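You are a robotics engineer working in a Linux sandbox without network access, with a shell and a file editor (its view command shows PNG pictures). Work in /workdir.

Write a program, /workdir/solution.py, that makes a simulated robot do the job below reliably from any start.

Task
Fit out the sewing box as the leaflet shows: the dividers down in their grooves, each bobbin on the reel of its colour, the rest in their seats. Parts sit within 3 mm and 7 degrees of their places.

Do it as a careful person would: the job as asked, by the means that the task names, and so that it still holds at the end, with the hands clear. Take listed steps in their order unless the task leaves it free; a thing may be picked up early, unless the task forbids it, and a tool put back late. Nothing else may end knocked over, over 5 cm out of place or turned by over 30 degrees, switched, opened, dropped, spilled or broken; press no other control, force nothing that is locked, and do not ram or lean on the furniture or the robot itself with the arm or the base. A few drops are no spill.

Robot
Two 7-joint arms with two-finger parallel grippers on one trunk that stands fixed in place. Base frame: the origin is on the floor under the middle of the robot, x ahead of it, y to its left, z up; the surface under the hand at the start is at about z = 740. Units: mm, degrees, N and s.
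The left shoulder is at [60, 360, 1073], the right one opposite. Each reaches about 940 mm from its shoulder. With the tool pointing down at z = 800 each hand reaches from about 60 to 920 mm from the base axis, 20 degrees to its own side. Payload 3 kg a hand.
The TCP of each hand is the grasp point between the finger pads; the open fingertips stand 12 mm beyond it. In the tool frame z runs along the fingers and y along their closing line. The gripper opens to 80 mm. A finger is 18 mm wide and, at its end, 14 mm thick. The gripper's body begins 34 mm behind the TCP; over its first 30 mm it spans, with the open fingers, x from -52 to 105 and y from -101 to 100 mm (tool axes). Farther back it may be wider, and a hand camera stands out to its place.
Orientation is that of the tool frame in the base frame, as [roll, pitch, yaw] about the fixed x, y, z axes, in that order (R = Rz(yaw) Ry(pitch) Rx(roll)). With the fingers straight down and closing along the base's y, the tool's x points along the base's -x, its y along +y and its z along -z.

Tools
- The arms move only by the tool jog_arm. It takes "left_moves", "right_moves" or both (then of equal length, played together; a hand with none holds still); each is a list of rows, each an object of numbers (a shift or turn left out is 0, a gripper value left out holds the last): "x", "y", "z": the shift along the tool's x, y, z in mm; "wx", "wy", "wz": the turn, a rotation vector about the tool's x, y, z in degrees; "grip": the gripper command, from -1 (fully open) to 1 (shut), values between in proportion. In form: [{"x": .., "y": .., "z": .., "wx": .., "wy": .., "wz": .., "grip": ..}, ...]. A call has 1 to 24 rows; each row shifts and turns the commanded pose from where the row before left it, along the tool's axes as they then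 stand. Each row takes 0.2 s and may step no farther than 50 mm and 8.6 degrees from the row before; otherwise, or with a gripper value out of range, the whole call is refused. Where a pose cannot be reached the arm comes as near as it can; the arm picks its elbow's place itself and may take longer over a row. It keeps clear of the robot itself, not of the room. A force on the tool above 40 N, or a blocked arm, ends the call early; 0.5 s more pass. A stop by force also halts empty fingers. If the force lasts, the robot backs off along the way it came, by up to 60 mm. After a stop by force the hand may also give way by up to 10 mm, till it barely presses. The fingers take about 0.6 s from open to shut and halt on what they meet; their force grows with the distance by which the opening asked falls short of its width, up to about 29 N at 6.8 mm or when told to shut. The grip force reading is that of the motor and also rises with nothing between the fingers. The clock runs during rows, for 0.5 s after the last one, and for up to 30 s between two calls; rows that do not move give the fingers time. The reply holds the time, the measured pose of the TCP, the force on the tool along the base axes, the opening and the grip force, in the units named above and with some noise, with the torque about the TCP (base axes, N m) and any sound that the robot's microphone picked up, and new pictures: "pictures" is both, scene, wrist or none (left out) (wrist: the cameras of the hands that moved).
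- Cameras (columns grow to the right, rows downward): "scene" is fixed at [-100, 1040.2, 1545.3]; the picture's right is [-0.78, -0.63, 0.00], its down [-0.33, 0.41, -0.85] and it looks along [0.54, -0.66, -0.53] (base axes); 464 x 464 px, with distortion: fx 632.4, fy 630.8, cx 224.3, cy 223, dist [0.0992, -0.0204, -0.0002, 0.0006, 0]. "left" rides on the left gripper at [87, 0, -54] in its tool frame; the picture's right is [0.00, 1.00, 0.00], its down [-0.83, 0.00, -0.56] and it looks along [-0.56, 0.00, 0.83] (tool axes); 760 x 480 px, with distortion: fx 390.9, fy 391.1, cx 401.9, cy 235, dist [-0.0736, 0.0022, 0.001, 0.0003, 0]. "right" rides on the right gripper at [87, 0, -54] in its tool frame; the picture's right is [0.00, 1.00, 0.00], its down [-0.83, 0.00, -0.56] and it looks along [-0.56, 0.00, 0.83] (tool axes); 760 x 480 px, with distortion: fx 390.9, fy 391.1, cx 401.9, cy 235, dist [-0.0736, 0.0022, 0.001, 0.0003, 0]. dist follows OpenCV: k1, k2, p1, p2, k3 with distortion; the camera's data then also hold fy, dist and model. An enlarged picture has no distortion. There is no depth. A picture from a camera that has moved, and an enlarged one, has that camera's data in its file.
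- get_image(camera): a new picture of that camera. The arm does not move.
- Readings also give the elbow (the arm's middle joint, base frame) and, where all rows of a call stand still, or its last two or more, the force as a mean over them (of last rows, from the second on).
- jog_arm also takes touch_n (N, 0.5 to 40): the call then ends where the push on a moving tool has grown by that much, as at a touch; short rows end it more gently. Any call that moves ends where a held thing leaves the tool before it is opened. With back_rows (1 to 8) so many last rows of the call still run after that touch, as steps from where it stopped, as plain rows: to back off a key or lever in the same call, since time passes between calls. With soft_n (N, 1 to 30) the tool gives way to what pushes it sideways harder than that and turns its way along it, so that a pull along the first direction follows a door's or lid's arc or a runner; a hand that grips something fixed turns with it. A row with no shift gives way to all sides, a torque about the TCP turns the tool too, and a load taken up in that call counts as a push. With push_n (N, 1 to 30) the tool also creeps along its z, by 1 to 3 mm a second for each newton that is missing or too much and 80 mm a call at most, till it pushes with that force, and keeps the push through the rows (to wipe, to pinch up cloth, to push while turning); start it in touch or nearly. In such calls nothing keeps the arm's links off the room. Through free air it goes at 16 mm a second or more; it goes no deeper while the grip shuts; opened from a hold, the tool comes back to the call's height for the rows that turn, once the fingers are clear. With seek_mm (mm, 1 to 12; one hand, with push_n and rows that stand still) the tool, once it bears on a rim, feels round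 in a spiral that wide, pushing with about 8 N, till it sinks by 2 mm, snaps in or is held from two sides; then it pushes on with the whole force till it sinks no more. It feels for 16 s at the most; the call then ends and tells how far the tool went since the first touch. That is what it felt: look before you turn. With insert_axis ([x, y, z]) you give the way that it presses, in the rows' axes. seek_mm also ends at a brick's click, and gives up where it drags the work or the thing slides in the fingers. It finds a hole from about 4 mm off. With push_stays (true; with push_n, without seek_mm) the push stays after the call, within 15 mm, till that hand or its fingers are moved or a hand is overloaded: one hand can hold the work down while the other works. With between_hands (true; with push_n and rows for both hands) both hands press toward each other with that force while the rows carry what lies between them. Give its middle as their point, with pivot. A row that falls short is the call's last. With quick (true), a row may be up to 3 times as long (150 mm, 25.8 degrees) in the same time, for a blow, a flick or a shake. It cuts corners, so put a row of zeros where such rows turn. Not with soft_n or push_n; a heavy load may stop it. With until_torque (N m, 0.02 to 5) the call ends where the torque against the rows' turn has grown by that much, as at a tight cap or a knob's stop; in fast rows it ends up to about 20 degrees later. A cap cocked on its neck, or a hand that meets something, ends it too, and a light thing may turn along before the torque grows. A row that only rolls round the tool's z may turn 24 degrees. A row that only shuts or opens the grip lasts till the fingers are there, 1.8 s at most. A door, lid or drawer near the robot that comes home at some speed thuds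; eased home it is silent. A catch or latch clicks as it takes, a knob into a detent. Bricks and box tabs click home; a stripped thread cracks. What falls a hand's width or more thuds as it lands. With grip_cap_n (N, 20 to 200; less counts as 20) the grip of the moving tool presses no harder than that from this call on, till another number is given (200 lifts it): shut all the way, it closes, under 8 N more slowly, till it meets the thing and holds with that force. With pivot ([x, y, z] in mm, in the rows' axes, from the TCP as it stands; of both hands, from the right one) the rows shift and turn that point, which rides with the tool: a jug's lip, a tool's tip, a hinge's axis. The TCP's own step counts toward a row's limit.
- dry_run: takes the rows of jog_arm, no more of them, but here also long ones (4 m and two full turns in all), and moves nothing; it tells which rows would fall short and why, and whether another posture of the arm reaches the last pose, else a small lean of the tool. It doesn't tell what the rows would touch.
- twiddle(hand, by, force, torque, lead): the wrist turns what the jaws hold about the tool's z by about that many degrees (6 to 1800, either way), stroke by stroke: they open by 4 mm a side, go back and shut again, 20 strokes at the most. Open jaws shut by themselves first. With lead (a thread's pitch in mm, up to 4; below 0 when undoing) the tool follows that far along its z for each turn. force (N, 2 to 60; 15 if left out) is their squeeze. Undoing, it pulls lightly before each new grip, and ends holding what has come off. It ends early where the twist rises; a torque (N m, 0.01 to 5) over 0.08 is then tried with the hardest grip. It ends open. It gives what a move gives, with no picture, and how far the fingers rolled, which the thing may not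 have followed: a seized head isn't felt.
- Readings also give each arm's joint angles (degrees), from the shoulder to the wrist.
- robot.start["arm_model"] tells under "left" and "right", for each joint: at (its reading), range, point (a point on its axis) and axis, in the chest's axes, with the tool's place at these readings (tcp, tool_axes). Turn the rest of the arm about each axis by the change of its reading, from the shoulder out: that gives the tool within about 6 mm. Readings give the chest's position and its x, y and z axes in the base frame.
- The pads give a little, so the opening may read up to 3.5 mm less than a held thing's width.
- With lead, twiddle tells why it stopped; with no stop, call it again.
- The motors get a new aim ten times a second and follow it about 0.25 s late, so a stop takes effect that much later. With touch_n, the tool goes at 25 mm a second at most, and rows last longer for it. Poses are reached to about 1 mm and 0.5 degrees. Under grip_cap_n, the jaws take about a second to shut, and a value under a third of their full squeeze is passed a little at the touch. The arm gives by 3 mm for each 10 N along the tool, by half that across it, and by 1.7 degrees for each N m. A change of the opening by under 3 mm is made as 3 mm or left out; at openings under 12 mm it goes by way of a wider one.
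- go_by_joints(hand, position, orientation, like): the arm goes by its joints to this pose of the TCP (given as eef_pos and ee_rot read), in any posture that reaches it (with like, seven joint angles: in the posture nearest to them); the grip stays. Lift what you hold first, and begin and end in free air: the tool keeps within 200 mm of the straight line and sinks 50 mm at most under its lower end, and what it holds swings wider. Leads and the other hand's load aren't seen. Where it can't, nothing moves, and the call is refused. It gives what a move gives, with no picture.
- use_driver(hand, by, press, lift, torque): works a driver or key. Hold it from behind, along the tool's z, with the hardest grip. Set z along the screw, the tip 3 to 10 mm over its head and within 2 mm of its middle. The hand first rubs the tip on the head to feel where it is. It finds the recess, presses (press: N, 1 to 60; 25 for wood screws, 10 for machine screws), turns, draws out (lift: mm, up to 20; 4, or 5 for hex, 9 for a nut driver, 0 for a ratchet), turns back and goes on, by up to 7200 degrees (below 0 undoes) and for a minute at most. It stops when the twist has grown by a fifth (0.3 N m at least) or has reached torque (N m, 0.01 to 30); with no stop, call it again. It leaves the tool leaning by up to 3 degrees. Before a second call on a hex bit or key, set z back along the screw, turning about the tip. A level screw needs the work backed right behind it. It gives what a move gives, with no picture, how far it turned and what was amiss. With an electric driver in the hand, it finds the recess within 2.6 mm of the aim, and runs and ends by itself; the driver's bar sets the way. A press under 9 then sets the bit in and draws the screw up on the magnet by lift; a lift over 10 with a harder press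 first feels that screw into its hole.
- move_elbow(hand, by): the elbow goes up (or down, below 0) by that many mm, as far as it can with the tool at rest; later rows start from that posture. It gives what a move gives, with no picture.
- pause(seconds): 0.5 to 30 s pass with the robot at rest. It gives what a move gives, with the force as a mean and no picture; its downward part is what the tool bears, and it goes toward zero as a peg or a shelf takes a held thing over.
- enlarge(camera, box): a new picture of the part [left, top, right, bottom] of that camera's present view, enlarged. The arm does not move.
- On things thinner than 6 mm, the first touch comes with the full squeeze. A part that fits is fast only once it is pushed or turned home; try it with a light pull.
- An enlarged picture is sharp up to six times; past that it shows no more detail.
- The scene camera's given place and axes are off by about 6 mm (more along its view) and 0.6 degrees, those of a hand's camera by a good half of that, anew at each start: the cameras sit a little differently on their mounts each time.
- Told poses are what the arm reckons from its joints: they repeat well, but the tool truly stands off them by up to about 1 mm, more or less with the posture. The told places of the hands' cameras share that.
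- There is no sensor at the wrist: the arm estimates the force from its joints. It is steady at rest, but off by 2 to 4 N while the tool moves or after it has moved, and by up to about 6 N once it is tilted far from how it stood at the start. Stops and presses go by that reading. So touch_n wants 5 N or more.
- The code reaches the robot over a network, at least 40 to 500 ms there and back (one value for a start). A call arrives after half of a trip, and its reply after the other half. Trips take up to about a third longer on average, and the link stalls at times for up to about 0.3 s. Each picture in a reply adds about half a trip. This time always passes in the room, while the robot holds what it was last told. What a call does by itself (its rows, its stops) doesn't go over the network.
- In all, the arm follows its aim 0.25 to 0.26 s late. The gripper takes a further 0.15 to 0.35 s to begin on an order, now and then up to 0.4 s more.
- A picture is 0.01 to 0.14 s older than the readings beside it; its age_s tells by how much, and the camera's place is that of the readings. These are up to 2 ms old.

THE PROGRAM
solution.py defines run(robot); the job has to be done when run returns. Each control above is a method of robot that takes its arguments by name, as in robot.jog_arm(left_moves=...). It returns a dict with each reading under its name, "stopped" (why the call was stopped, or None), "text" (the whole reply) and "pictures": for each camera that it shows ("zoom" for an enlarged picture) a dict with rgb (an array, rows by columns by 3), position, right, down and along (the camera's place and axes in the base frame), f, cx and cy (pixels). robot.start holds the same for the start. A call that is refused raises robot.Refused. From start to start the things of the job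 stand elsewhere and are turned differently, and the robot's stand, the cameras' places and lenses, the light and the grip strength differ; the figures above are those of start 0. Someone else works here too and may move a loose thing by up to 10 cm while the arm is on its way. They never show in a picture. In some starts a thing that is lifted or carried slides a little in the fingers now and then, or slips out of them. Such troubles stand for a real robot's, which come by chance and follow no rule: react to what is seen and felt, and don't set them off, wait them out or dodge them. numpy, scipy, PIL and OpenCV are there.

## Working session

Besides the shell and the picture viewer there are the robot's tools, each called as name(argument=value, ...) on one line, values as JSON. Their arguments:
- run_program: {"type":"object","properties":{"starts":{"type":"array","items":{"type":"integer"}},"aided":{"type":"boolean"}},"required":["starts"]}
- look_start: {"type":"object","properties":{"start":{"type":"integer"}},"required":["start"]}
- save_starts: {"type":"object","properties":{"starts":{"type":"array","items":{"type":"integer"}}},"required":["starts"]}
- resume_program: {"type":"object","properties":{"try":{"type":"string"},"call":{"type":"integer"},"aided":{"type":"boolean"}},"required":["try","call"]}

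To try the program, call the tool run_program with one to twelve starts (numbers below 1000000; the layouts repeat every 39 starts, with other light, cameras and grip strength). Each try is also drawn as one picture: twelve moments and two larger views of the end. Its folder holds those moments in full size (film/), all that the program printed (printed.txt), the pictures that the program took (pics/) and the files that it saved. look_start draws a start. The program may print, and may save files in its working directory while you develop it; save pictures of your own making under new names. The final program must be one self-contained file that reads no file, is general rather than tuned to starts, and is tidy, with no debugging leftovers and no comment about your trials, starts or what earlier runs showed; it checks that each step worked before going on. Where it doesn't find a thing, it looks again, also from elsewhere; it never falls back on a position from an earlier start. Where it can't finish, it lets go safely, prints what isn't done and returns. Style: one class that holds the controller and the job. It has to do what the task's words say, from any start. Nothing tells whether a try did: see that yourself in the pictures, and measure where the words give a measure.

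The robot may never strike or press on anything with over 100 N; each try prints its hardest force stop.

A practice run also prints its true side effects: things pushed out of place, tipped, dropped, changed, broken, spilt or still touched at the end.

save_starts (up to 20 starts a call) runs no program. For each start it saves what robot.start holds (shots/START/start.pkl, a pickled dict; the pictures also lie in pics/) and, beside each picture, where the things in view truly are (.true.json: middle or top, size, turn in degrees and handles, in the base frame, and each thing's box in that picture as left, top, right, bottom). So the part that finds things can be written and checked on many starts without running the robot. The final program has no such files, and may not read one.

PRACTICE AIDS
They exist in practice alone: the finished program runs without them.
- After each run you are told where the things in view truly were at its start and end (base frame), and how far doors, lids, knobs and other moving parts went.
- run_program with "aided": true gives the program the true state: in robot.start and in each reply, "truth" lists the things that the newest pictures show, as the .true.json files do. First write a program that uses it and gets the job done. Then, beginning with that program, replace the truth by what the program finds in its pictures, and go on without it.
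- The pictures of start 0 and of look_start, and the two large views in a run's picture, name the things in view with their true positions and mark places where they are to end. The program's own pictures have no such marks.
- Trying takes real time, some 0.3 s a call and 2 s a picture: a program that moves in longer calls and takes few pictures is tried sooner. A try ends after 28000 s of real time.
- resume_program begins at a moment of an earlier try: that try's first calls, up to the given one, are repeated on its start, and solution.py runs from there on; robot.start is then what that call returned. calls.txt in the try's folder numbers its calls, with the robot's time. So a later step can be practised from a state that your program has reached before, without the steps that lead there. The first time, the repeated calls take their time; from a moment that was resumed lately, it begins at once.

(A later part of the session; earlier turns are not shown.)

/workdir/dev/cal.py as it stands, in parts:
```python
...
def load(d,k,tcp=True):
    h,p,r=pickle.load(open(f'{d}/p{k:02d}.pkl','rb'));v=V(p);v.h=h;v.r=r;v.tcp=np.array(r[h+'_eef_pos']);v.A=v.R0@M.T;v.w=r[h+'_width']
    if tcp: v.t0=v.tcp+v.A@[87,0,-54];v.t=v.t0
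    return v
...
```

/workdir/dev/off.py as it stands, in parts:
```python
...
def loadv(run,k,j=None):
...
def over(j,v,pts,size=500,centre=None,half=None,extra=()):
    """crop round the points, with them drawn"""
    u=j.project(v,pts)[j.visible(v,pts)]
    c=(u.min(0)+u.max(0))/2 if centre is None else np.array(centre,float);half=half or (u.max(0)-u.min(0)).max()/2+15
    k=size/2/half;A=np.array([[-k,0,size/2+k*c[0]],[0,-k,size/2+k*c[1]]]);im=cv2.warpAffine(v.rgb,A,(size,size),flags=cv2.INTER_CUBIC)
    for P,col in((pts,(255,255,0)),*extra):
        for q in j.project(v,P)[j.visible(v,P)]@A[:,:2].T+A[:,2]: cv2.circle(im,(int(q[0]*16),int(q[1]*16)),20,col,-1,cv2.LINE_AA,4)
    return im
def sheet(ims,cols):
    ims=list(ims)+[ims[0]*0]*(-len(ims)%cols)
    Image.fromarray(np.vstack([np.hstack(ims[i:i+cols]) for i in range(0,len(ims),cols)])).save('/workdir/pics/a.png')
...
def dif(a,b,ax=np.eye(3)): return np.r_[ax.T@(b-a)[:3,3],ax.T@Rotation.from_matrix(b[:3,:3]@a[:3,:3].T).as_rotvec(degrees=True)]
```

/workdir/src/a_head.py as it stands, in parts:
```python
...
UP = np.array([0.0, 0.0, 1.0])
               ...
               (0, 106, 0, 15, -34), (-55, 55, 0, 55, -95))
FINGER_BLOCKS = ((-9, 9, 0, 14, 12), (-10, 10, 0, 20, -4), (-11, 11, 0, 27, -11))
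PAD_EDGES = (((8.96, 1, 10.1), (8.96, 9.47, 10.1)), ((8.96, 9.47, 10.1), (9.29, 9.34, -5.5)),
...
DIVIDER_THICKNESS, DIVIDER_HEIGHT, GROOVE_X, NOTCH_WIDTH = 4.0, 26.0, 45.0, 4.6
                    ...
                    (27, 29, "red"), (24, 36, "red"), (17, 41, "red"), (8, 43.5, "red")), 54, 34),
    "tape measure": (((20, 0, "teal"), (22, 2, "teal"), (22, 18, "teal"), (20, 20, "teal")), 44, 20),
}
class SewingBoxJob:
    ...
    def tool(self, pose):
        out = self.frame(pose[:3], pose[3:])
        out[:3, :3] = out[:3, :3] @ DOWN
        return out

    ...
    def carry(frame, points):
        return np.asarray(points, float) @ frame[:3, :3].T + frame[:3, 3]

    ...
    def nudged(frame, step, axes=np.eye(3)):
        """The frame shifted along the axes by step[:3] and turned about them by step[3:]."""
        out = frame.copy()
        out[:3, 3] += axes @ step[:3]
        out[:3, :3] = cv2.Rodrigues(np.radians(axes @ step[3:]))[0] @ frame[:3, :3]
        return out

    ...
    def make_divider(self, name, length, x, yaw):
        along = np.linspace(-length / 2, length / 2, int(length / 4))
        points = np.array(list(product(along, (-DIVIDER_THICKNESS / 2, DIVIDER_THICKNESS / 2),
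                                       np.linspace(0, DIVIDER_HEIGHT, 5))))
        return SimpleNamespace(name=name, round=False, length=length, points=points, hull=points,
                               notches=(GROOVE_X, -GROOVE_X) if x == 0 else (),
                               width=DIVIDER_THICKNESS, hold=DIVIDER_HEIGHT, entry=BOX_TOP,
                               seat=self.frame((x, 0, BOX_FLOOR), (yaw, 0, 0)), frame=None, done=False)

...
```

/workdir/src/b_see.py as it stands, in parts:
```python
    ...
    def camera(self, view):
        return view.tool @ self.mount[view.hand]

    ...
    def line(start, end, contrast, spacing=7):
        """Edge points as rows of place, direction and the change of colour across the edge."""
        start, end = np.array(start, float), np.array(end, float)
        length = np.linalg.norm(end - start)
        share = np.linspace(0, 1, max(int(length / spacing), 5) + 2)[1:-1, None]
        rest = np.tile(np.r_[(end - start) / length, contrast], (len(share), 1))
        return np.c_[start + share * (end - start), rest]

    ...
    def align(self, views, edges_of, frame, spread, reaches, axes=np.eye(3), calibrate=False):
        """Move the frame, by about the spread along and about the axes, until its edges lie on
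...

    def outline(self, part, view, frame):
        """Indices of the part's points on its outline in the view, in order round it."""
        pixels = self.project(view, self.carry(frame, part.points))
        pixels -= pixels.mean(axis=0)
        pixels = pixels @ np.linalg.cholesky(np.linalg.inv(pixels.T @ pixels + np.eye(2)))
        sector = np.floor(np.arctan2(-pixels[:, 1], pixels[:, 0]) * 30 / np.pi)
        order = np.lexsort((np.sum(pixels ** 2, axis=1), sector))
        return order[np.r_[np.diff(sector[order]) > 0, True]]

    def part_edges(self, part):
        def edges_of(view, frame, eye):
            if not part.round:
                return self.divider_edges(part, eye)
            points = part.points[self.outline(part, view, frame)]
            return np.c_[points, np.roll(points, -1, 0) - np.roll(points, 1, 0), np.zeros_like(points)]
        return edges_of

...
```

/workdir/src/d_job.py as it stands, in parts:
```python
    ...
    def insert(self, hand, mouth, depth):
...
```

```bash
cd /workdir; cat src/c_move.py; cat src/d_job.py
```

```text
    # ---------------------------------------------------------------- moving

    def measured(self, hand):
        """The hand's pose as read, with its yaw counted on from the aim."""
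        tool = Rotation.from_euler("xyz", self.read[hand + "_ee_rot"], degrees=True).as_matrix()
        angles = Rotation.from_matrix(tool @ DOWN).as_euler("ZYX", degrees=True)
        angles[0] += 360 * round((self.aim[hand][3] - angles[0]) / 360)
        return np.r_[self.read[hand + "_eef_pos"], angles]

    @staticmethod
    def raised(pose, by):
        return pose + np.r_[0, 0, by, 0, 0, 0]

    @staticmethod
    def between(start, end, pace=45):
        """The poses after the start on a straight way to the end, one for each row."""
        change = end - start
        count = max(np.linalg.norm(change[:3]) / pace, np.abs(change[3:]).sum() / 8.4)
        return list(np.linspace(start, end, int(count) + 2)[1:])

    def jog(self, hand, poses, opening=None, look=False, pressing=False, **options):
        """Run through the poses. Returns whether the hand got to the last one."""
        holding = self.held is not None
        while poses:
            batch, poses = poses[:24], poses[24:]
            rows = []
            for start, end in zip([self.aim[hand]] + batch, batch):
                step = np.linalg.inv(self.tool(start)) @ self.tool(end)
                turn = Rotation.from_matrix(step[:3, :3]).as_rotvec(degrees=True)
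                rows.append(dict(zip(("x", "y", "z", "wx", "wy", "wz"), np.r_[step[:3, 3], turn].tolist())))
            if opening is not None:
                rows[0]["grip"] = float(np.clip(1 - opening / 40, -1, 1))
            if look and not poses:
                options["pictures"] = "wrist"
            self.read.update(self.robot.jog_arm(**{hand + "_moves": rows}, **options))
            self.aim[hand] = batch[-1]
            error = self.measured(hand) - self.aim[hand]
            arrived = not self.read["stopped"] and np.abs(error).max() < (8 if pressing else 3)
            self.aim[hand] = self.aim[hand] + error * (1 if not arrived else 0 if pressing else 0.25)
            if holding and self.read[hand + "_width"] < max(self.held.part.width - 9, 0.6):
                self.held = None
                raise RuntimeError("it slipped out of the fingers")
            if not arrived:
                return False
        return True

    def go(self, hand, *legs, **options):
        """Go through free air, with a short halt after each leg: a pose or a list of poses."""
        poses = [self.aim[hand]]
        for leg in legs:
            for pose in np.atleast_2d(leg):
                poses += self.between(poses[-1], pose)
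            poses.append(poses[-1])
        if not self.jog(hand, poses[1:], **options):
            raise RuntimeError(f"the {hand} hand did not get through: {self.read['stopped'] or 'out of reach'}")

    def travel(self, hand, goal, **options):
        """Rise, cross over everything and come down at the goal; the other hand waits aside."""
        other = "left" if hand == "right" else "right"
        if np.abs(self.aim[other] - PARK[other]).max() > 20 and np.any(goal != PARK[hand]):
            self.travel(other, np.array(PARK[other], float))
        start = self.aim[hand]
        legs = []
        if np.linalg.norm((goal - start)[:2]) > 15 or np.abs(goal - start)[3:].max() > 6:
            hanging = 12 if self.held is None else self.held.part.hold + 3
            obstacles = self.obstacles(self.held and self.held.part)
            for z in TABLE + PIN_TOP + hanging + np.arange(12, 300, 20):
                ends = [self.raised(pose, max(z - pose[2], 0)) for pose in (start, goal)]
                legs = [ends[0], [self.drawn_in(hand, pose) for pose in self.between(*ends, 35)] + ends[1:]]
                if all(self.clearance(pose, 80, obstacles) > 12 for pose in legs[1]):
                    break
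        self.go(hand, *legs, goal, **options)

    def drawn_in(self, hand, pose):
        """The pose, moved toward the shoulder until it is in easy reach."""
        inward = (SHOULDER[hand] - pose[:3]) * [1, 1, 0]
        while self.spare_reach(hand, pose) < 12:
            pose = pose + np.r_[3 * inward / np.linalg.norm(inward), 0, 0, 0]
        return pose

    def look(self, hand, pose, **options):
        self.travel(hand, pose, look=True, **options)
        return self.make_view(hand, self.read["pictures"][hand])

    def look_at(self, hand, target, distance, slant=25, turn=0):
        """A view of the target from the shoulder's side, more slanted where the reach is short."""
        yaw = self.heading(target - SHOULDER[hand]) + turn
        ahead = np.degrees(np.arccos(self.mount[hand][2, 2]))
        for slant in (slant, slant + 10, slant + 20):
            pose = self.view_pose(hand, target, distance, yaw, ahead - slant)
            if self.spare_reach(hand, pose) > -60:
                break
        pose = self.drawn_in(hand, pose)
        obstacles = self.obstacles()
        while self.clearance(pose, 80, obstacles) < 25 and pose[2] < TABLE + 400:
            pose = self.raised(pose, 20)
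        return self.look(hand, pose, opening=80)

    def view_pose(self, hand, target, distance, yaw, pitch):
        pose = np.array([0, 0, 0, yaw, pitch, 0], float)
        pose[:3] = target - self.carry(self.tool(pose) @ self.mount[hand], UP * distance)
        return pose

    def grip(self, hand, opening):
        self.jog(hand, [self.aim[hand]], opening=opening, pressing=True)
        return self.read[hand + "_width"]

    # ---------------------------------------------------------------- planning

    def spare_reach(self, hand, pose):
        """How much farther from the shoulder the wrist's centre could be."""
        along = self.tool(pose)[:3, 2]
        wrist = pose[:3] - 207 * along - SHOULDER[hand]
        across = wrist - along * (wrist @ along)
        return LONGEST_STRETCH - np.linalg.norm(wrist - 88 * across / np.linalg.norm(across))

    def yaws(self, hand, point, first=0, step=5):
        """The yaws in steps from the first that the wrist can turn to at the point."""
        low, high = self.heading(point - SHOULDER[hand]) + TWIST[hand]
        return first + step * np.arange(np.ceil((low - first) / step), (high - first) / step)

    def obstacles(self, without=None, near=None):
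        """Points on the tops of all that the hand has to keep clear of."""
        clouds = [self.clutter]
        clouds += [self.carry(part.frame, part.hull) for part in self.parts
                   if part.frame is not None and part is not without]
        if self.box is not None:
            fittings = [self.ring(x, y, radius, top) for x, y, radius, top in HOLDERS.values()]
            fittings += [self.ring(x, PIN_Y, PIN_RADIUS, PIN_TOP, 6) for x in PIN_X.values()]
            for half in (BOX_OUTER, BOX_INNER):
                corners = np.c_[np.array([(1, 1), (-1, 1), (-1, -1), (1, -1)]) * half, np.full(4, BOX_TOP)]
                fittings += map(np.linspace, corners, np.roll(corners, 1, 0), (40, 70, 40, 70))
            clouds.append(self.carry(self.box, np.vstack(fittings)))
        cloud = np.vstack(clouds)
        return cloud if near is None else cloud[np.linalg.norm(cloud[:, :2] - near[:2], axis=1) < 220]

    def clearance(self, pose, opening, obstacles):
        """The least gap between the hand and the obstacles or the table; below 0 they overlap."""
        tool = self.tool(pose)
        x, y, z = ((obstacles - pose[:3]) @ tool[:3, :3]).T
        blocks = np.vstack([HAND_BLOCKS, np.add(FINGER_BLOCKS, [0, 0, opening / 2, opening / 2, 0])])
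        x0, x1, y0, y1, bottom = blocks.T[..., None]
        out = np.array([np.maximum(x0 - x, x - x1), np.maximum(np.where(y0, y0, -y1) - abs(y), abs(y) - y1), z - bottom])
        gaps = np.linalg.norm(np.maximum(out, 0), axis=0) + np.minimum(out.max(axis=0), 0)
        rise = tool[2, :3]
        lowest = pose[2] + np.minimum(x0 * rise[0], x1 * rise[0]) - y1 * abs(rise[1]) + bottom * rise[2]
        return min(gaps.min(initial=99), 3 * (lowest.min() - TABLE))

    def pose_for(self, hand, part, grasp, target, yaw):
        """The pose that brings the part, lying in the tool as the grasp says, to the target."""
        if part.round:
            axis = DOWN @ grasp[:3, 2]
            angles = np.r_[yaw, np.degrees([-np.arcsin(axis[0]), np.arctan2(axis[1], axis[2])])]
        else:
            options = [Rotation.from_matrix((target @ self.frame(0, (flip, 0, 0)) @ np.linalg.inv(grasp))[:3, :3] @ DOWN)
                       .as_euler("ZYX", degrees=True) for flip in (0, 180)]
            angles = min(options, key=lambda angles: abs((angles[0] - yaw + 180) % 360 - 180))
            angles[0] += 360 * round((yaw - angles[0]) / 360)
        return np.r_[target[:3, 3] - self.carry(self.tool(np.r_[0, 0, 0, angles]), grasp[:3, 3]), angles]

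    def plan(self, hand, part, grasp, target, opening, enough, step=5):
        """The best pose in reach for the part at the target, and its clearance."""
        obstacles = self.obstacles(part, near=target[:3, 3])
        outward = self.heading(target[:3, 3] - SHOULDER[hand])
        best = (-np.inf, -np.inf, None)
        for yaw in self.yaws(hand, target[:3, 3], self.heading(target[:, 0]), step if part.round else 180):
            pose = self.pose_for(hand, part, grasp, target, yaw)
            spare = min(self.spare_reach(hand, pose), self.spare_reach(hand, self.raised(pose, 90)))
            if spare > 0:
                gap = min(self.clearance(pose, opening, obstacles), 1 + spare / 3)
                merit = min(gap, enough) - abs(yaw - outward) / 200
                if merit > best[0]:
                    best = (merit, gap, pose)
        return best[1:]

    def plan_grasp(self, part):
        """The hand, pose and grasp for the part: upright if it can be, and by a hand that can
        also seat it if there is one."""
        seat = self.box @ part.seat
        offset = 15 if not part.round and part.seat[0, 3] else 0
        best = (-np.inf, None)
        for pitch, hand in product((0, 10, 20, 30, 38, 46) if part.round else (0,), SHOULDER):
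            lift = max(part.hold, 2.5 + 12 * np.cos(np.radians(pitch)) + 9 * np.sin(np.radians(pitch)))
            grasp = np.linalg.inv(self.tool(np.array([-offset + 5 * (pitch > 40), 0, lift, 0, pitch, 0])))
            gap, pose = self.plan(hand, part, grasp, part.frame, part.width + 14, 7, 10)
            if min(gap, 5) - pitch / 10 > best[0]:
                direct = self.plan(hand, part, grasp, seat, part.width + 5, 4, 10)[0] > 2
                merit = min(gap, 5) - pitch / 10 - 1.5 * (not direct)
                if merit > best[0] and gap > 0:
                    best = (merit, (hand, pose, grasp))
        if best[1] is None:
            raise RuntimeError("no hand can get at it")
        return best[1]

    def plan_rest(self, hand, part, grasp):
        """A bare spot near the part where the hand can set it down for an upright grasp."""
        cells = self.map_cells(TABLE)[::8, ::8][self.room[::8, ::8] > 45]
        obstacles = self.obstacles(part)
        cost = np.linalg.norm(cells - self.aim[hand][:3], axis=1) + 0.5 * np.linalg.norm(cells - self.box[:3, 3], axis=1)
        for cell in cells[np.argsort(cost)]:
            if self.spare_reach("left", np.r_[cell + 15 * UP, 0, 0, 0]) > 40 and \
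                    np.linalg.norm(obstacles[:, :2] - cell[:2], axis=1).min() > 50:
                gap, pose = self.plan(hand, part, grasp, self.frame(cell), part.width + 10, 8, 10)
                if gap > 3:
                    return self.frame(cell), pose
        raise RuntimeError("there is no room to set it down")

    # ---------------------------------------------------------------- looking around

    def overview(self, shift=0):
        spots = {"left": ((540, 150, 20), (560, 450, 20), (780, 450, 30), (780, 150, 30)),
                 "right": ((540, -280, 20), (540, -40, 20), (780, -40, 30), (780, -280, 30))}
        views = []
        for hand in spots:
            for x, y, slant in spots[hand]:
                target = np.array([x - shift, y + shift, TABLE])
                views.append(self.look(hand, self.view_pose(hand, target, 420, 0, 34 - slant), opening=80))
        return views

    def survey(self):
        """Find the box, learn from it how the cameras sit, and then find all parts."""
        for shift in (0, 50, -50):
            views = self.overview(shift)
            self.box = self.find_box(views)
            if self.box is not None:
                break
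        else:
            raise RuntimeError("the box was not found")
        self.map_table(views)
        for hand, turns in (("right", (-50, 50, 0)), ("left", (0, 85, -90))):
            close = [self.look_at(hand, self.box[:3, 3], 310, 30, turn) for turn in turns]
            self.box, _ = self.align(close, self.box_edges, self.box, (10, 10, 0.3, 0, 0, 3), (12, 8, 5, 3, 2), calibrate=True)
        self.map_table(views)
        self.search(self.parts, views)

    def search(self, parts, views):
        self.find_dividers([part for part in parts if not part.round], views)
        for part in parts:
            if part.round:
                score, frame = self.find_round(part, views)
                part.frame = frame if score > 0.45 else None

    def find_again(self, part, attempt):
        """Look round the part's last place, and then over the whole table."""
        if part.frame is not None:
            spot = part.frame[:3, 3]
            hand = min(SHOULDER, key=lambda hand: np.linalg.norm(SHOULDER[hand] - spot))
            self.search([part], [self.look_at(hand, spot, 340, 20, turn) for turn in (-25, 25)])
        if part.frame is None:
            self.search([other for other in self.parts if not other.done], self.overview(20 * (attempt % 3)))
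        if part.frame is None:
            raise RuntimeError("it was not found")

    def pinpoint(self, part, view):
        """The part's frame from a close view, or None if it is not where it was."""
        frame = part.frame
        if part.round:
            score, frame = self.climb(part, frame, [view], (3, 3, 0, 0, 0, 0))
            if score < 0.45:
                return None
            return self.align([view], self.part_edges(part), frame, (2, 2, 0, 0, 0, 0), (4, 2))[0]
        frame, met = self.align([view], self.part_edges(part), frame, (5, 3, 0, 0, 0, 2), (12, 8, 4, 2), frame[:3, :3])
        return frame if met > 0.6 else None

    def check_box(self, view):
        frame, met = self.align([view], self.box_edges, self.box, (1, 1, 0, 0, 0, 0.3), (8, 4, 2))
        if met < 0.3:
            raise RuntimeError("the box is not where it was")
        self.box = frame

    def check_held(self, view):
        """Measure how the held part lies in the tool."""
        part, axes = self.held.part, view.tool[:3, :3]
        frame = view.tool @ self.held.grasp
        if part.round:
            frame = self.align([view], self.part_edges(part), frame, (1, 0.5, 0.5, 0.3, 0.5, 0), (6, 4, 2), axes)[0]
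        else:
            frame = self.align([view], self.part_edges(part), frame, (2, 1, 0.05, 0, 0.02, 0.5), (9, 6, 4, 2), axes)[0]
        self.held.grasp = np.linalg.inv(view.tool) @ frame

    # ---------------------------------------------------------------- handling

    def pick(self, part):
        """Take the part after a close look. Returns the hand, or None if the part has moved."""
        for _ in range(3):
            hand, pose, grasp = self.plan_grasp(part)
            opening = part.width + 14
            if part.round:
                view = self.look(hand, self.raised(pose, max(60, part.hold + 15)), opening=opening)
            else:
                view = self.look(hand, np.r_[self.carry(self.tool(pose), (part.length / 2 - 60, 0, -120)), pose[3:]], opening=60)
            frame = self.pinpoint(part, view)
            if frame is None:
                return None
            moved, part.frame = np.linalg.norm(frame - part.frame), frame
            if moved < 4:
                break
        pose = self.pose_for(hand, part, grasp, part.frame, pose[3])
        above = self.raised(pose, 45)
        self.go(hand, above, opening=opening)
        if not self.jog(hand, self.between(self.aim[hand], pose, 5) + [pose], touch_n=8):
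            raise RuntimeError("the fingers met something on the way down")
        width = self.grip(hand, 0)
        if not max(part.width - 7, 0.6) < width < part.width + 3:
            raise RuntimeError("the fingers did not get hold of it")
        grasp = np.linalg.inv(self.tool(self.measured(hand))) @ part.frame
        grasp[1, 3] = 0
        self.held = SimpleNamespace(part=part, grasp=grasp)
        self.go(hand, above)
        return hand

    def release(self, hand, frame):
        part, self.held = self.held.part, None
        part.frame = frame
        self.grip(hand, max(self.read[hand + "_width"] + 7, 12))
        self.go(hand, self.raised(self.aim[hand], 60))

    def held_frame(self, hand):
        return self.tool(self.measured(hand)) @ self.held.grasp

    def set_aside(self, hand):
        part = self.held.part
        spot, pose = self.plan_rest(hand, part, self.held.grasp)
        self.check_held(self.look(hand, self.raised(pose, 25)))
        pose = self.pose_for(hand, part, self.held.grasp, spot, pose[3])
        self.jog(hand, self.between(self.aim[hand], pose, 2.5), touch_n=7)
        self.release(hand, spot)

    def line_up(self, hand, pose, tolerance):
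        """Go to the pose, and try again until the arm comes to rest near enough to it."""
        lever = 0 if self.held.part.round else self.held.part.length / 2
        self.go(hand, pose)
        for _ in range(6):
            error = self.measured(hand) - pose
            if np.linalg.norm(error[:2]) + lever * abs(np.radians(error[3])) < tolerance:
                break
            self.go(hand, self.raised(pose, 4), pose)
        return self.aim[hand]

    def seat(self, hand):
        """Bring the held part to its seat and let go. Returns False if this hand cannot."""
        part = self.held.part
        depth = part.entry - part.seat[2, 3]
        for attempt in range(4):
            gap, pose = self.plan(hand, part, self.held.grasp, self.box @ part.seat, part.width + 5, 4)
            if gap < 1:
                return False
            view = self.look(hand, self.raised(pose, depth + (14 if part.round else 45)))
            self.check_held(view)
            self.check_box(view)
            pose = self.pose_for(hand, part, self.held.grasp, self.box @ part.seat, pose[3])
            mouth = self.line_up(hand, self.raised(pose, depth + 3), 0.8)
            if self.insert(hand, mouth, depth + 3):
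                self.release(hand, self.box @ part.seat)
                return True
        return False

    def insert(self, hand, mouth, depth):
        entered, home = self.raised(mouth, -min(9, depth - 1)), self.raised(mouth, -depth)
        if self.held.part.round:
            self.jog(hand, self.between(mouth, entered, 1.5) + self.between(entered, self.raised(home, 3), 5)
                     + self.between(self.raised(home, 3), home, 1.5), touch_n=7)
        else:
            self.work_in(hand, mouth, home)
        return self.held_frame(hand)[2, 3] < (self.box @ self.held.part.seat)[2, 3] + 1.5

    def work_in(self, hand, mouth, home):
        """Lower a divider with a small circling motion, so that each end finds its groove."""
        along, across = self.tool(mouth)[:3, :2].T
        poses = [self.raised(mouth, -2)]
        for row, size in enumerate([0.6] * 4 + [1] * 12 + [0.5] * 3):
            angle = np.radians(60 * row)
            shift = size * (1.2 * np.sin(angle) * across + 0.6 * np.cos(angle) * along)
            poses.append(self.raised(mouth, -3 - 0.25 * row) + np.r_[shift, 0, 0, 0])
        self.jog(hand, poses + [self.raised(mouth, -8)], pressing=True)
        self.jog(hand, self.between(self.aim[hand], self.raised(home, -3), 2), touch_n=8)

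    # ---------------------------------------------------------------- the job

    def fit(self, part):
        lost = part.frame is None
        for attempt in range(4):
            hand = None
            try:
                if lost:
                    self.find_again(part, attempt)
                hand = self.pick(part)
                lost = hand is None
                if hand:
                    if self.seat(hand):
                        return True
                    self.set_aside(hand)
            except RuntimeError as trouble:
                print(f"{part.name}: {trouble}")
                lost = True
                self.back_off()
        return False

    def back_off(self):
        for hand in SHOULDER:
            if self.aim[hand][2] < TABLE + 140:
                if self.held is None:
                    self.grip(hand, self.read[hand + "_width"] + 8)
                self.jog(hand, self.between(self.aim[hand], self.raised(self.aim[hand], 70), 20))

    def run(self):
        self.survey()
        for part in self.parts:
            part.done = self.fit(part)
            if not part.done:
                print("not done:", part.name)
                break
        for hand in SHOULDER:
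            self.travel(hand, np.array(PARK[hand], float))


def run(robot):
    SewingBoxJob(robot).run()
```

```bash
cd /workdir; cat dev/debug.py dev/build.py dev/h_stat.py dev/h_deep.py dev/off.py dev/m.py dev/t9.py; ls runs
```

```text
# ======================= debug wrapper (not part of the final program)
import pickle, time, traceback
np.set_printoptions(precision=2, suppress=True, linewidth=200)
class Rec:
    def __init__(s, r): s.r=r; s.start=r.start; s.Refused=r.Refused; s.n=0; s.job=None; s.t=0
    def __getattr__(s, name):
        def call(**k):
            o=getattr(s.r,name)(**k); s.n+=1; s.t=o.get('time',s.t)
            h='left' if 'left_moves' in k or k.get('hand')=='left' else 'right'
            opt={a:b for a,b in k.items() if not a.endswith('moves') and a!='pictures'}
            if h+'_width' in o:
                extra=[l for l in o['text'].split('\n') if not l.startswith(('left','right','time','chest','stopped'))]
                stop=(o['stopped'] or '').replace('the force on the tool changed by as much as was asked; the commanded pose now lies on the row\'s line, as far along as the tool got','touch').replace('stopped in ','')
                log.write(f"#{s.n} t{s.t} {h[0]} n{len(k.get(h+'_moves',[]))} {opt or ''} p{o[h+'_eef_pos']} r{o[h+'_ee_rot']} F{o[h+'_force']} T{o[h+'_wrist_torque']} w{o[h+'_width']} {stop} {extra or ''}\n")
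                if extra or stop and not stop.endswith('touch'): say('  !',stop,extra)
            if o.get('pictures') or 'truth' in o: s.truth=o.get('truth')
            return o
        return call
log=open('log.txt','w',buffering=1)
def say(*a):
    print(f'#{R.n}',*a); print('   ',*a,file=log)
def six(f): return np.r_[f[:3,3],Rotation.from_matrix(f[:3,:3]).as_rotvec(degrees=True)]
def dif(a,b,ax=np.eye(3)): return np.r_[ax.T@(b-a)[:3,3],ax.T@Rotation.from_matrix(b[:3,:3]@a[:3,:3].T).as_rotvec(degrees=True)]
def state(j): return dict(aim=j.aim,mount=j.mount,told_mount=j.told_mount,table_colour=j.table_colour,box=j.box,held=j.held and (j.held.part.name,j.held.grasp),parts={p.name:(p.frame,p.done) for p in j.parts})
def wrap(name,fn):
    if hasattr(SewingBoxJob,name):
        old=getattr(SewingBoxJob,name); setattr(SewingBoxJob,name,lambda j,*a,**k:fn(old,j,*a,**k))
def w_view(old,j,hand,pic):
    pickle.dump((hand,{**pic,'rgb':cv2.imencode('.png',pic['rgb'])[1]},{k:v for k,v in j.read.items() if k not in('pictures','arm_model')},state(j)),open(f'v{R.n:03d}.pkl','wb'))
    return old(j,hand,pic)
wrap('make_view',w_view)
def w_align(old,j,views,e,f,spread,reaches,axes=np.eye(3),**k):
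    o=old(j,views,e,f,spread,reaches,axes,**k); print(f'      align {sys._getframe(2).f_code.co_name}',dif(f,o[0],axes),round(o[1],2),file=log); return o
import sys
wrap('align',w_align)
def w_plan(old,j,p):
    o=old(j,p); print('      plan',p.name,o[0],o[1],file=log); return o
wrap('plan_grasp',w_plan)
def w_fit(old,j,p,*a):
    pickle.dump((state(j),j.table,j.room,j.clutter),open(f's{R.n:03d}.pkl','wb'))
    print('=====',p.name,R.n,file=log); t=R.t; o=old(j,p,*a); o or say(p.name,o,round(R.t-t),'s'); return o
wrap('fit',w_fit)
def w_say(n):
    def f(old,j,*a,**k): say(n); return old(j,*a,**k)
    wrap(n,f)
for n in('set_aside','find_again'): w_say(n)
def w_ins(old,j,h,*a):
    s=j.box@j.held.part.seat; b=j.box[:3,:3]; e0=dif(s,j.held_frame(h),b); o=old(j,h,*a)
    print('      insert',o,'from',e0,'to',dif(s,j.held_frame(h),b),file=log)
    if not o: say('insert failed')
    return o
wrap('insert',w_ins)
def w_survey(old,j):
    if RESUME:
        st,j.table,j.room,j.clutter=pickle.loads(RESUME); restore(j,st); return
    old(j); say('survey',six(j.box),[p.name for p in j.parts if p.frame is None])
def restore(j,st):
    for k in('aim','mount','told_mount','table_colour','box'): setattr(j,k,st[k])
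    for p in j.parts: p.frame,p.done=st['parts'][p.name]
wrap('survey',w_survey)
RESUME=None
#HOOK
def run(robot):
    global R
    R=Rec(robot); t=time.time()
    try: SewingBoxJob(R).run()
    except Exception: traceback.print_exc(file=sys.stdout)
    say('end',R.t,'cpu',round(time.process_time()))
import sys,glob
s=''.join(open(f).read() for f in sorted(glob.glob('/workdir/src/*.py')))
if 'final' not in sys.argv:
    s+=open('/workdir/dev/debug.py').read().replace('#HOOK',''.join(open(a).read() for a in sys.argv[1:]))
compile(s,'s','exec');open('/workdir/solution.py','w').write(s);print(len(s.split('\n')),'lines')
def truth_of(j,p,near):
    key=p.name.replace('first ','').replace('second ','').split()
    c=[t for t in j.read.get('truth') or [] if all(k in t['name'] for k in key)]
    return min(c,key=lambda t:np.linalg.norm(t['centre']-near),default=None)
def w_held(old,j,v):
    p=j.held.part;f=v.tool@j.held.grasp;h=(p.points[:,2].max()/2)*UP;mid=j.carry(f,h);t=truth_of(j,p,mid)
    if t:
        d=v.tool[:3,:3].T@(t['centre']-mid)
        print('      true',d,t['tilt'],file=log)
        if np.linalg.norm(d)>2.2 or t['tilt']>1:
            say('SLID',p.name,d.round(1),t['tilt']);j.held.grasp[2,3]+=d[2]
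    old(j,v)
wrap('check_held',w_held)
def fit(j,p):
    if R.__dict__.get('quit'): return False
    for attempt in range(4):
        try:
            if p.frame is None or attempt and lost: j.find_again(p,attempt)
            hand=j.pick(p);lost=hand is None
            if hand:
                if j.seat(hand): return True
                if not p.round: return False
                j.set_aside(hand)
        except RuntimeError as e:
            say(p.name,e);lost=True
            if j.held: return False
            if 'slipped' in str(e):
                hand=min(SHOULDER,key=lambda h:j.aim[h][2]);at=j.aim[hand].copy();say('from',p.frame[:2,3].round(),'at',at.round());j.back_off();p.frame=None
                for turn in(-40,40):
                    j.look_at(hand,np.r_[at[:2],TABLE],300,20,turn);t=truth_of(j,p,at[:3])
                    if t: say({k:t[k] for k in('centre','yaw','tilt')})
                return p.round
            j.back_off()
    return False
SewingBoxJob.fit=fit;wrap('fit',w_fit)
def run2(j):
    j.survey();p=j.parts[0];p.hold=20
    hand,pose,grasp=j.plan_grasp(p)
    q=np.r_[j.carry(j.tool(pose),(0,18,0)),pose[3:]]
    j.travel(hand,j.raised(q,50),opening=0);j.jog(hand,j.between(j.aim[hand],j.raised(q,-20),2),touch_n=6);say('rack top',j.measured(hand)[2]-12-TABLE)
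    j.go(hand,j.raised(q,50))
    try:
        hand=j.pick(p);say('picked',j.held.grasp[:3,3])
        j.look(hand,j.raised(j.pose_for(hand,p,j.held.grasp,j.box@p.seat,-90),71));say(j.read['truth'])
    except RuntimeError as e: say(e)
    for turn in(-40,40): j.look_at('left',j.box[:3,3]+[0,60,0],330,20,turn)
    say([t for t in j.read['truth'] if 'long' in t['name']])
SewingBoxJob.run=run2
import sys,glob,pickle,time,numpy as np,cv2
np.set_printoptions(precision=2,suppress=True,linewidth=200)
src=''.join(open(f).read() for f in sorted(glob.glob('/workdir/src/*.py')))
S={};exec(compile(src,'core','exec'),S);globals().update({k:v for k,v in S.items() if not k.startswith('__')})
allt=pickle.load(open('/workdir/allt.pkl','rb'))
def job(s):
    return SewingBoxJob(SimpleNamespace(start=pickle.load(open(f'/workdir/shots/{s%39}/start.pkl','rb'))))
def view8(j,s,k):
    h,p,r=pickle.load(open(f'/workdir/runs/008_start{s}/p{k:02d}.pkl','rb'));j.read.update(r);return j.make_view(h,p)
PAL=np.array([(90,120,150),(220,220,210),(200,160,100),(90,50,30),(230,30,30),(240,120,190),(110,40,200),(40,160,255),(0,190,170),(40,170,40),(250,230,0)],np.uint8)
from PIL import Image, ImageDraw
def loadv(run,k,j=None):
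    h,p,r,st=pickle.load(open(f'/workdir/runs/{run}/v{k:03d}.pkl','rb'));p['rgb']=cv2.imdecode(p['rgb'],1)
    if j is None:
        j=job(0)
        for a in('aim','mount','told_mount','table_colour','box'): setattr(j,a,st[a])
        for q in j.parts: q.frame,q.done=st['parts'][q.name]
        j.P={q.name:q for q in j.parts}
        if st['held']: j.held=SimpleNamespace(part=j.P[st['held'][0]],grasp=st['held'][1])
        ss=sorted(glob.glob(f'/workdir/runs/{run}/s*.pkl'))
        ss=[s for s in ss if 'solution' not in s]
        if ss: _,j.table,j.room,j.clutter=pickle.load(open(ss[0],'rb'))
    j.read.update(r);v=j.make_view(h,p);v.rgb=p['rgb'];return j,v
def over(j,v,pts,size=500,centre=None,half=None,extra=()):
    """crop round the points, with them drawn"""
    u=j.project(v,pts)[j.visible(v,pts)]
    c=(u.min(0)+u.max(0))/2 if centre is None else np.array(centre,float);half=half or (u.max(0)-u.min(0)).max()/2+15
    k=size/2/half;A=np.array([[-k,0,size/2+k*c[0]],[0,-k,size/2+k*c[1]]]);im=cv2.warpAffine(v.rgb,A,(size,size),flags=cv2.INTER_CUBIC)
    for P,col in((pts,(255,255,0)),*extra):
        for q in j.project(v,P)[j.visible(v,P)]@A[:,:2].T+A[:,2]: cv2.circle(im,(int(q[0]*16),int(q[1]*16)),20,col,-1,cv2.LINE_AA,4)
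    return im
def sheet(ims,cols):
    ims=list(ims)+[ims[0]*0]*(-len(ims)%cols)
    Image.fromarray(np.vstack([np.hstack(ims[i:i+cols]) for i in range(0,len(ims),cols)])).save('/workdir/pics/a.png')
def epts(j,p,v,f): return j.carry(f,j.part_edges(p)(v,f,j.carry(np.linalg.inv(f),j.camera(v)[:3,3]))[:,:3])
def dif(a,b,ax=np.eye(3)): return np.r_[ax.T@(b-a)[:3,3],ax.T@Rotation.from_matrix(b[:3,:3]@a[:3,:3].T).as_rotvec(degrees=True)]
import sys,pickle,cv2,numpy as np
from PIL import Image, ImageDraw
d='/workdir/runs/'+sys.argv[1];cols=int(sys.argv[2]);w=int(sys.argv[3]);ks=sys.argv[4:];h=w*480//760
im=Image.new('RGB',(w*cols,h*((len(ks)+cols-1)//cols)))
for i,k in enumerate(ks):
    a=Image.fromarray(cv2.imdecode(pickle.load(open(f'{d}/v{int(k):03d}.pkl','rb'))[1]['rgb'],1)).rotate(180).resize((w,h),Image.LANCZOS)
    ImageDraw.Draw(a).text((3,3),k,fill=(255,255,0));im.paste(a,(w*(i%cols),h*(i//cols)))
im.save('/workdir/pics/a.png')
import sys;sys.path.insert(0,'/workdir/dev')
from off import *
o=[]
for spec in sys.argv[2:]:
    run,k=spec.split(':');j,v=loadv(run,int(k))
    g=j.held.grasp.copy();j.check_held(v);p=j.held.part;f=v.tool@j.held.grasp
    print(spec,p.name,dif(g,j.held.grasp))
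    o.append(over(j,v,epts(j,p,v,f),500))
sheet(o,int(sys.argv[1]))
002_start1
004_start0
005_start0
006_start0
007_start0
008_start0
008_start10
008_start14
008_start20
008_start24
008_start25
008_start26
008_start27
008_start29
008_start32
008_start4
008_start9
009_start0
010_start0
011_start0
012_start0
012_start1
013_start1
013_start2
013_start3
013_start4
013_start5
013_start6
014_start10
014_start11
014_start12
014_start13
014_start14
014_start15
014_start17
014_start5
014_start6
014_start7
014_start8
014_start9
015_start14
016_start10
016_start11
016_start12
016_start13
016_start15
016_start16
016_start17
016_start7
016_start8
016_start9
017_start2
```

View /workdir/start0/pics/000_scene.png

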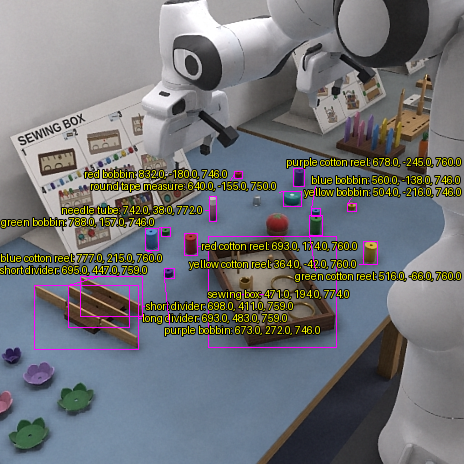

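```bash
cd /workdir; python3 dev/t9.py 3 016_start7:36 016_start9:37 016_start11:25 013_start4:25 016_start8:25 016_start8:36 2>&1 | tail; ls runs/016_start8 | head -80 | tr '\n' ' '; grep -n "SLID\|true" runs/016_start{7,9,11}/log.txt | head -40
```

```text
016_start7:36 first short divider [ 0.29 -0.04  0.    0.   -0.    0.13]
016_start9:37 first short divider [ 1.56  0.06  0.    0.   -0.   -0.28]
016_start11:25 long divider [-2.13  0.17  0.    0.   -0.   -0.13]
013_start4:25 long divider [ 1.65  0.26  0.    0.   -0.    0.01]
016_start8:25 long divider [ 0.17 -0.06  0.    0.   -0.   -0.31]
016_start8:36 first short divider [ 0.29 -0.17  0.    0.   -0.   -0.21]
calls.txt film film.png log.txt pics printed.txt s019.pkl s030.pkl s041.pkl s052.pkl s062.pkl s085.pkl s095.pkl s106.pkl s119.pkl s129.pkl s139.pkl s150.pkl s160.pkl s170.pkl s180.pkl s192.pkl s214.pkl solution.py v002.pkl v003.pkl v004.pkl v005.pkl v007.pkl v008.pkl v009.pkl v010.pkl v011.pkl v012.pkl v013.pkl v016.pkl v017.pkl v019.pkl v020.pkl v025.pkl v031.pkl v036.pkl v042.pkl v047.pkl v053.pkl v058.pkl v065.pkl v070.pkl v076.pkl v081.pkl v086.pkl v091.pkl v097.pkl v102.pkl v110.pkl v115.pkl v120.pkl v125.pkl v130.pkl v135.pkl v140.pkl v145.pkl v151.pkl v156.pkl v161.pkl v166.pkl v171.pkl v176.pkl v182.pkl v188.pkl v194.pkl v199.pkl v205.pkl v210.pkl v215.pkl v220.pkl runs/016_start7/log.txt:35:      true [-0.58  0.77  0.6 ] 0
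runs/016_start7/log.txt:53:      true [0.09 0.6  4.64] 5
runs/016_start7/log.txt:54:    SLID first short divider [0.1 0.6 4.6] 5
runs/016_start7/log.txt:63:      true [ 1.84 -0.16  0.09] 7
runs/016_start7/log.txt:64:    SLID first short divider [ 1.8 -0.2  0.1] 7
runs/016_start7/log.txt:73:      true [ 3.42 -0.09  0.24] 9
runs/016_start7/log.txt:74:    SLID first short divider [ 3.4 -0.1  0.2] 9
runs/016_start7/log.txt:87:      true [ 3.91 -0.07 -0.2 ] 9
runs/016_start7/log.txt:88:    SLID first short divider [ 3.9 -0.1 -0.2] 9
runs/016_start9/log.txt:35:      true [-0.55  0.16 -0.1 ] 0
runs/016_start9/log.txt:56:      true [5.91 0.16 0.6 ] 0
runs/016_start9/log.txt:57:    SLID first short divider [5.9 0.2 0.6] 0
runs/016_start9/log.txt:66:      true [ 5.41 -0.36 -0.7 ] 9
runs/016_start9/log.txt:67:    SLID first short divider [ 5.4 -0.4 -0.7] 9
runs/016_start9/log.txt:77:      true [ 5.85 -0.28  0.5 ] 9
runs/016_start9/log.txt:78:    SLID first short divider [ 5.8 -0.3  0.5] 9
runs/016_start9/log.txt:87:      true [5.27 0.02 0.2 ] 9
runs/016_start9/log.txt:88:    SLID first short divider [5.3 0.  0.2] 9
runs/016_start11/log.txt:33:      true [-0.7   0.45  3.7 ] 0
runs/016_start11/log.txt:34:    SLID long divider [-0.7  0.4  3.7] 0
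runs/016_start11/log.txt:43:      true [-1.72  0.68 -0.1 ] 5
runs/016_start11/log.txt:44:    SLID long divider [-1.7  0.7 -0.1] 5
runs/016_start11/log.txt:57:      true [-1.32  0.9  -0.1 ] 5
runs/016_start11/log.txt:58:    SLID long divider [-1.3  0.9 -0.1] 5
runs/016_start11/log.txt:69:      true [-1.97  0.68 -0.7 ] 5
runs/016_start11/log.txt:70:    SLID long divider [-2.   0.7 -0.7] 5
```

View /workdir/pics/a.png

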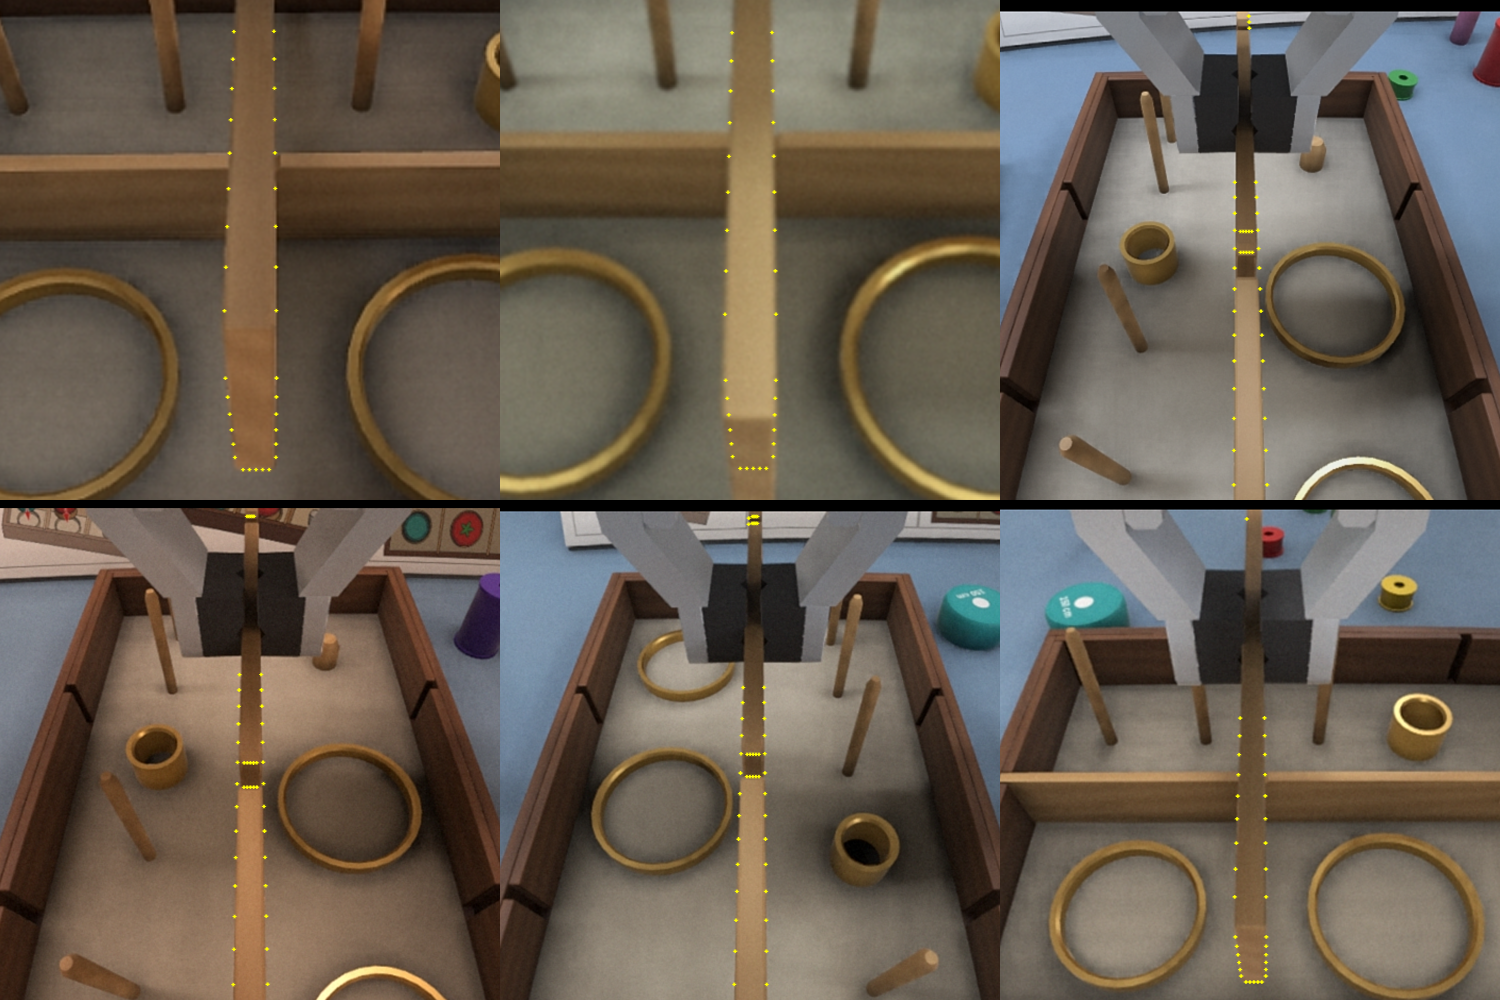

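```bash
cd /workdir; cp -r src src_v1; python3 - <<'E'
import re
def sub(f,a,b,n=1):
    s=open(f).read(); assert s.count(a)>=1,(f,a); open(f,'w').write(s.replace(a,b) if n==0 else s.replace(a,b,n))
A,B,C,D=['src/'+x for x in('a_head.py','b_see.py','c_move.py','d_job.py')]
sub(A,'FINGER_BLOCKS = ((-9, 9, 0, 14, 12), (-10, 10, 0, 20, -4), (-11, 11, 0, 27, -11))',
'FINGER_BLOCKS = ((-9, 9, 0, 14, 12), (-10, 10, 0, 17, -4), (-10, 10, 0, 20, -7.5),\n                 (-11, 11, 0, 23.5, -11), (-11, 11, 0, 27, -15))')
sub(A,'(20, 20, "teal")), 44, 20)','(20, 20, "teal")), 44, 22)')
sub(A,'hold=DIVIDER_HEIGHT, entry','hold=24, entry')
sub(B,'''    def outline(self''','''    def divider_mark(self, part, eye):
        """The cross edge that tells where a held divider lies lengthwise: the bright lip of
        its notch, or else the foot of its end against the box's floor."""
        side = np.sign(eye[0])
        if part.notches:
            mark, contrast = (side * (GROOVE_X + NOTCH_WIDTH / 2), 0, DIVIDER_HEIGHT - 1.2), (0.6, 0.6, 0.5)
        else:
            mark, contrast = (side * part.length / 2, 0, 0), (-0.8, 0, 1)
        return self.line(np.subtract(mark, (0, 1.5 * side, 0)), np.add(mark, (0, 1.5 * side, 0)), contrast)

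    def outline(self''')
E
cat > dev/t10.py <<'E'
import sys;sys.path.insert(0,'/workdir/dev')
from off import *
import re
# in-hand divider mark test: truth z given, find x
o=[]
for run in sorted(glob.glob('/workdir/runs/01[346]_*')):
    run=run.split('/')[-1]
    for f in sorted(glob.glob(f'/workdir/runs/{run}/v0[2-5]*.pkl')):
        h,p,r,st=pickle.load(open(f,'rb'))
        if not st['held'] or 'divider' not in st['held'][0] or not r.get('truth'): continue
        k=int(f[-7:-4]);j,v=loadv(run,k);p=j.held.part;ax=v.tool[:3,:3]
        f0=v.tool@j.held.grasp;mid=j.carry(f0,13*UP)
        t=min([t for t in r['truth'] if 'divider' in t['name']],key=lambda t:np.linalg.norm(t['centre']-mid))
        if t['tilt']>1: continue
        d=ax.T@(t['centre']-mid)
        if d[2]>2: f0[2,3]-=d[2]
        f1,m1=j.align([v],j.part_edges(p),f0,(0,1,0,0,0,.5),(9,6,3),ax)
        out=[]
        for dx in(-9,0,9):
            f2,m2=j.align([v],lambda v,f,e:j.divider_mark(p,e),j.nudged(f1,np.array([dx,0,0,0,0,0.]),ax),(30,0,0,0,0,0),(70,4),ax)
            out.append(dif(f0,f2,ax)[0])
        f3,m3=j.align([v],j.part_edges(p),f0,(2,1,.05,0,.02,.5),(9,6,4,2),ax)
        print(run,k,p.name[:5],d.round(1),np.round(out,1),round(m2,2),round(dif(f0,f3,ax)[0],1))
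E
python3 dev/t10.py
```

```text
013_start1 25 long  [-0.2  0.   0.2] [1.1 1.1 1.1] 0.25 0.5
013_start1 36 first [ 0.4 -0.2 -0.2] [ 0.6  0.6 13.4] 0.25 0.6
013_start1 47 secon [-0.4 -0.2 -0.3] [ 0.3  0.3 13.7] 0.25 0.2
013_start3 24 long  [-1.4 -0.6 -0.2] [-0.1 -0.   0.1] 0.15 -0.2
013_start3 35 first [-0.6  0.3  0.6] [0.1 0.1 0.1] 0.25 0.1
013_start3 46 secon [-0.1  0.4  0.5] [0.3 0.3 0.3] 0.25 0.2
013_start4 25 long  [-1.7 -0.3  2.8] [-0.1 -0.2 -0.1] 0.25 -0.2
013_start5 24 long  [-1.3  0.8 -0.4] [0.2 0.2 0.2] 0.25 0.1
013_start5 35 first [ 0.  -0.1  0.6] [0.4 0.4 0.4] 0.25 0.3
013_start5 47 secon [-0.1 -0.3  0.1] [0.5 0.5 0.5] 0.25 0.4
013_start6 24 long  [-0.6 -0.2 -0. ] [0.5 0.5 0.5] 0.25 0.5
013_start6 28 long  [-1.4 -0.  -0.6] [0. 0. 0.] 0.25 -0.0
013_start6 43 first [ 0.4  0.1 -0.2] [0.3 0.3 0.3] 0.25 0.3
013_start6 54 secon [0. 0. 0.] [0.2 0.2 0.2] 0.25 0.2
016_start10 24 long  [-1.2  0.1  0.1] [-7.3 -7.3 -0.5] 0.15 0.1
016_start10 35 first [-0.7  0.  -0.6] [0.2 0.2 0.2] 0.25 0.1
016_start10 46 secon [-0.4  0.  -0.6] [0.3 0.3 0.3] 0.25 0.2
016_start11 25 long  [-0.7  0.4  3.7] [0.5 0.5 0.5] 0.25 0.4
016_start13 25 long  [-1.8 -0.3 -0.1] [-0.8 -0.8 -0.8] 0.25 -0.8
016_start13 49 secon [0.  0.2 0.3] [0. 0. 9.] 0.0 0.0
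016_start15 24 long  [-1.2  0.2 -0.1] [-0. -0. -0.] 0.25 -0.1
016_start15 36 first [ 0.1 -0.2  0.2] [ 0.1 -0.  12.7] 0.25 0.0
016_start15 47 secon [-0.7  0.5 -0.5] [-0.5 11.6 11.7] 0.25 -0.5
016_start16 24 long  [-0.9  0.1  0.3] [0.1 0.1 0.2] 0.25 0.1
016_start16 36 first [-0.  -0.4 -0.8] [ 0.2  0.2 11.7] 0.25 0.2
016_start16 48 secon [-0.4 -0.2  0.3] [ 0.   0.  11.1] 0.25 -0.1
016_start17 24 long  [-0.7 -0.9  0.4] [0.2 0.2 0.2] 0.2 0.2
016_start17 35 first [-1.2 -0.8  0.4] [-0.1 -0.1 -0.1] 0.25 -0.1
016_start17 46 secon [-2.  -0.4 -0.2] [-0.4 -0.4 -0.4] 0.25 -0.4
016_start7 25 long  [-0.6  0.8  0.6] [-5.1 -3.8  0.5] 0.25 0.3
016_start8 25 long  [-0.4  0.5 -0.5] [0.2 0.2 0.2] 0.25 0.2
016_start8 36 first [ 0.6 -0.1  0.1] [0.3 0.3 0.3] 0.25 0.3
016_start9 25 long  [-0.5  0.2 -0.1] [0.7 0.6 0.6] 0.2 0.6
016_start9 37 first [5.9 0.2 0.6] [6. 6. 6.] 0.25 1.6
```

```bash
cd /workdir; cat > dev/t11.py <<'E'
import sys;sys.path.insert(0,'/workdir/dev')
from off import *
o=[]
for spec in sys.argv[1:]:
    run,k=spec.split(':');j,v=loadv(run,int(k));p=j.held.part;ax=v.tool[:3,:3]
    f1,m1=j.align([v],j.part_edges(p),v.tool@j.held.grasp,(0,1,0,0,0,.5),(9,6,3),ax)
    e=j.carry(np.linalg.inv(f1),j.camera(v)[:3,3]);P=j.carry(f1,j.divider_mark(p,e)[[0,-1],:3])
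    o.append(over(j,v,P,300,half=70))
sheet(o,5)
E
python3 dev/t11.py 016_start10:24 016_start7:25 013_start3:24 013_start1:25 016_start17:24 016_start13:49 016_start15:47 013_start1:36 016_start16:36 016_start9:37
```

```text
(no output)
```

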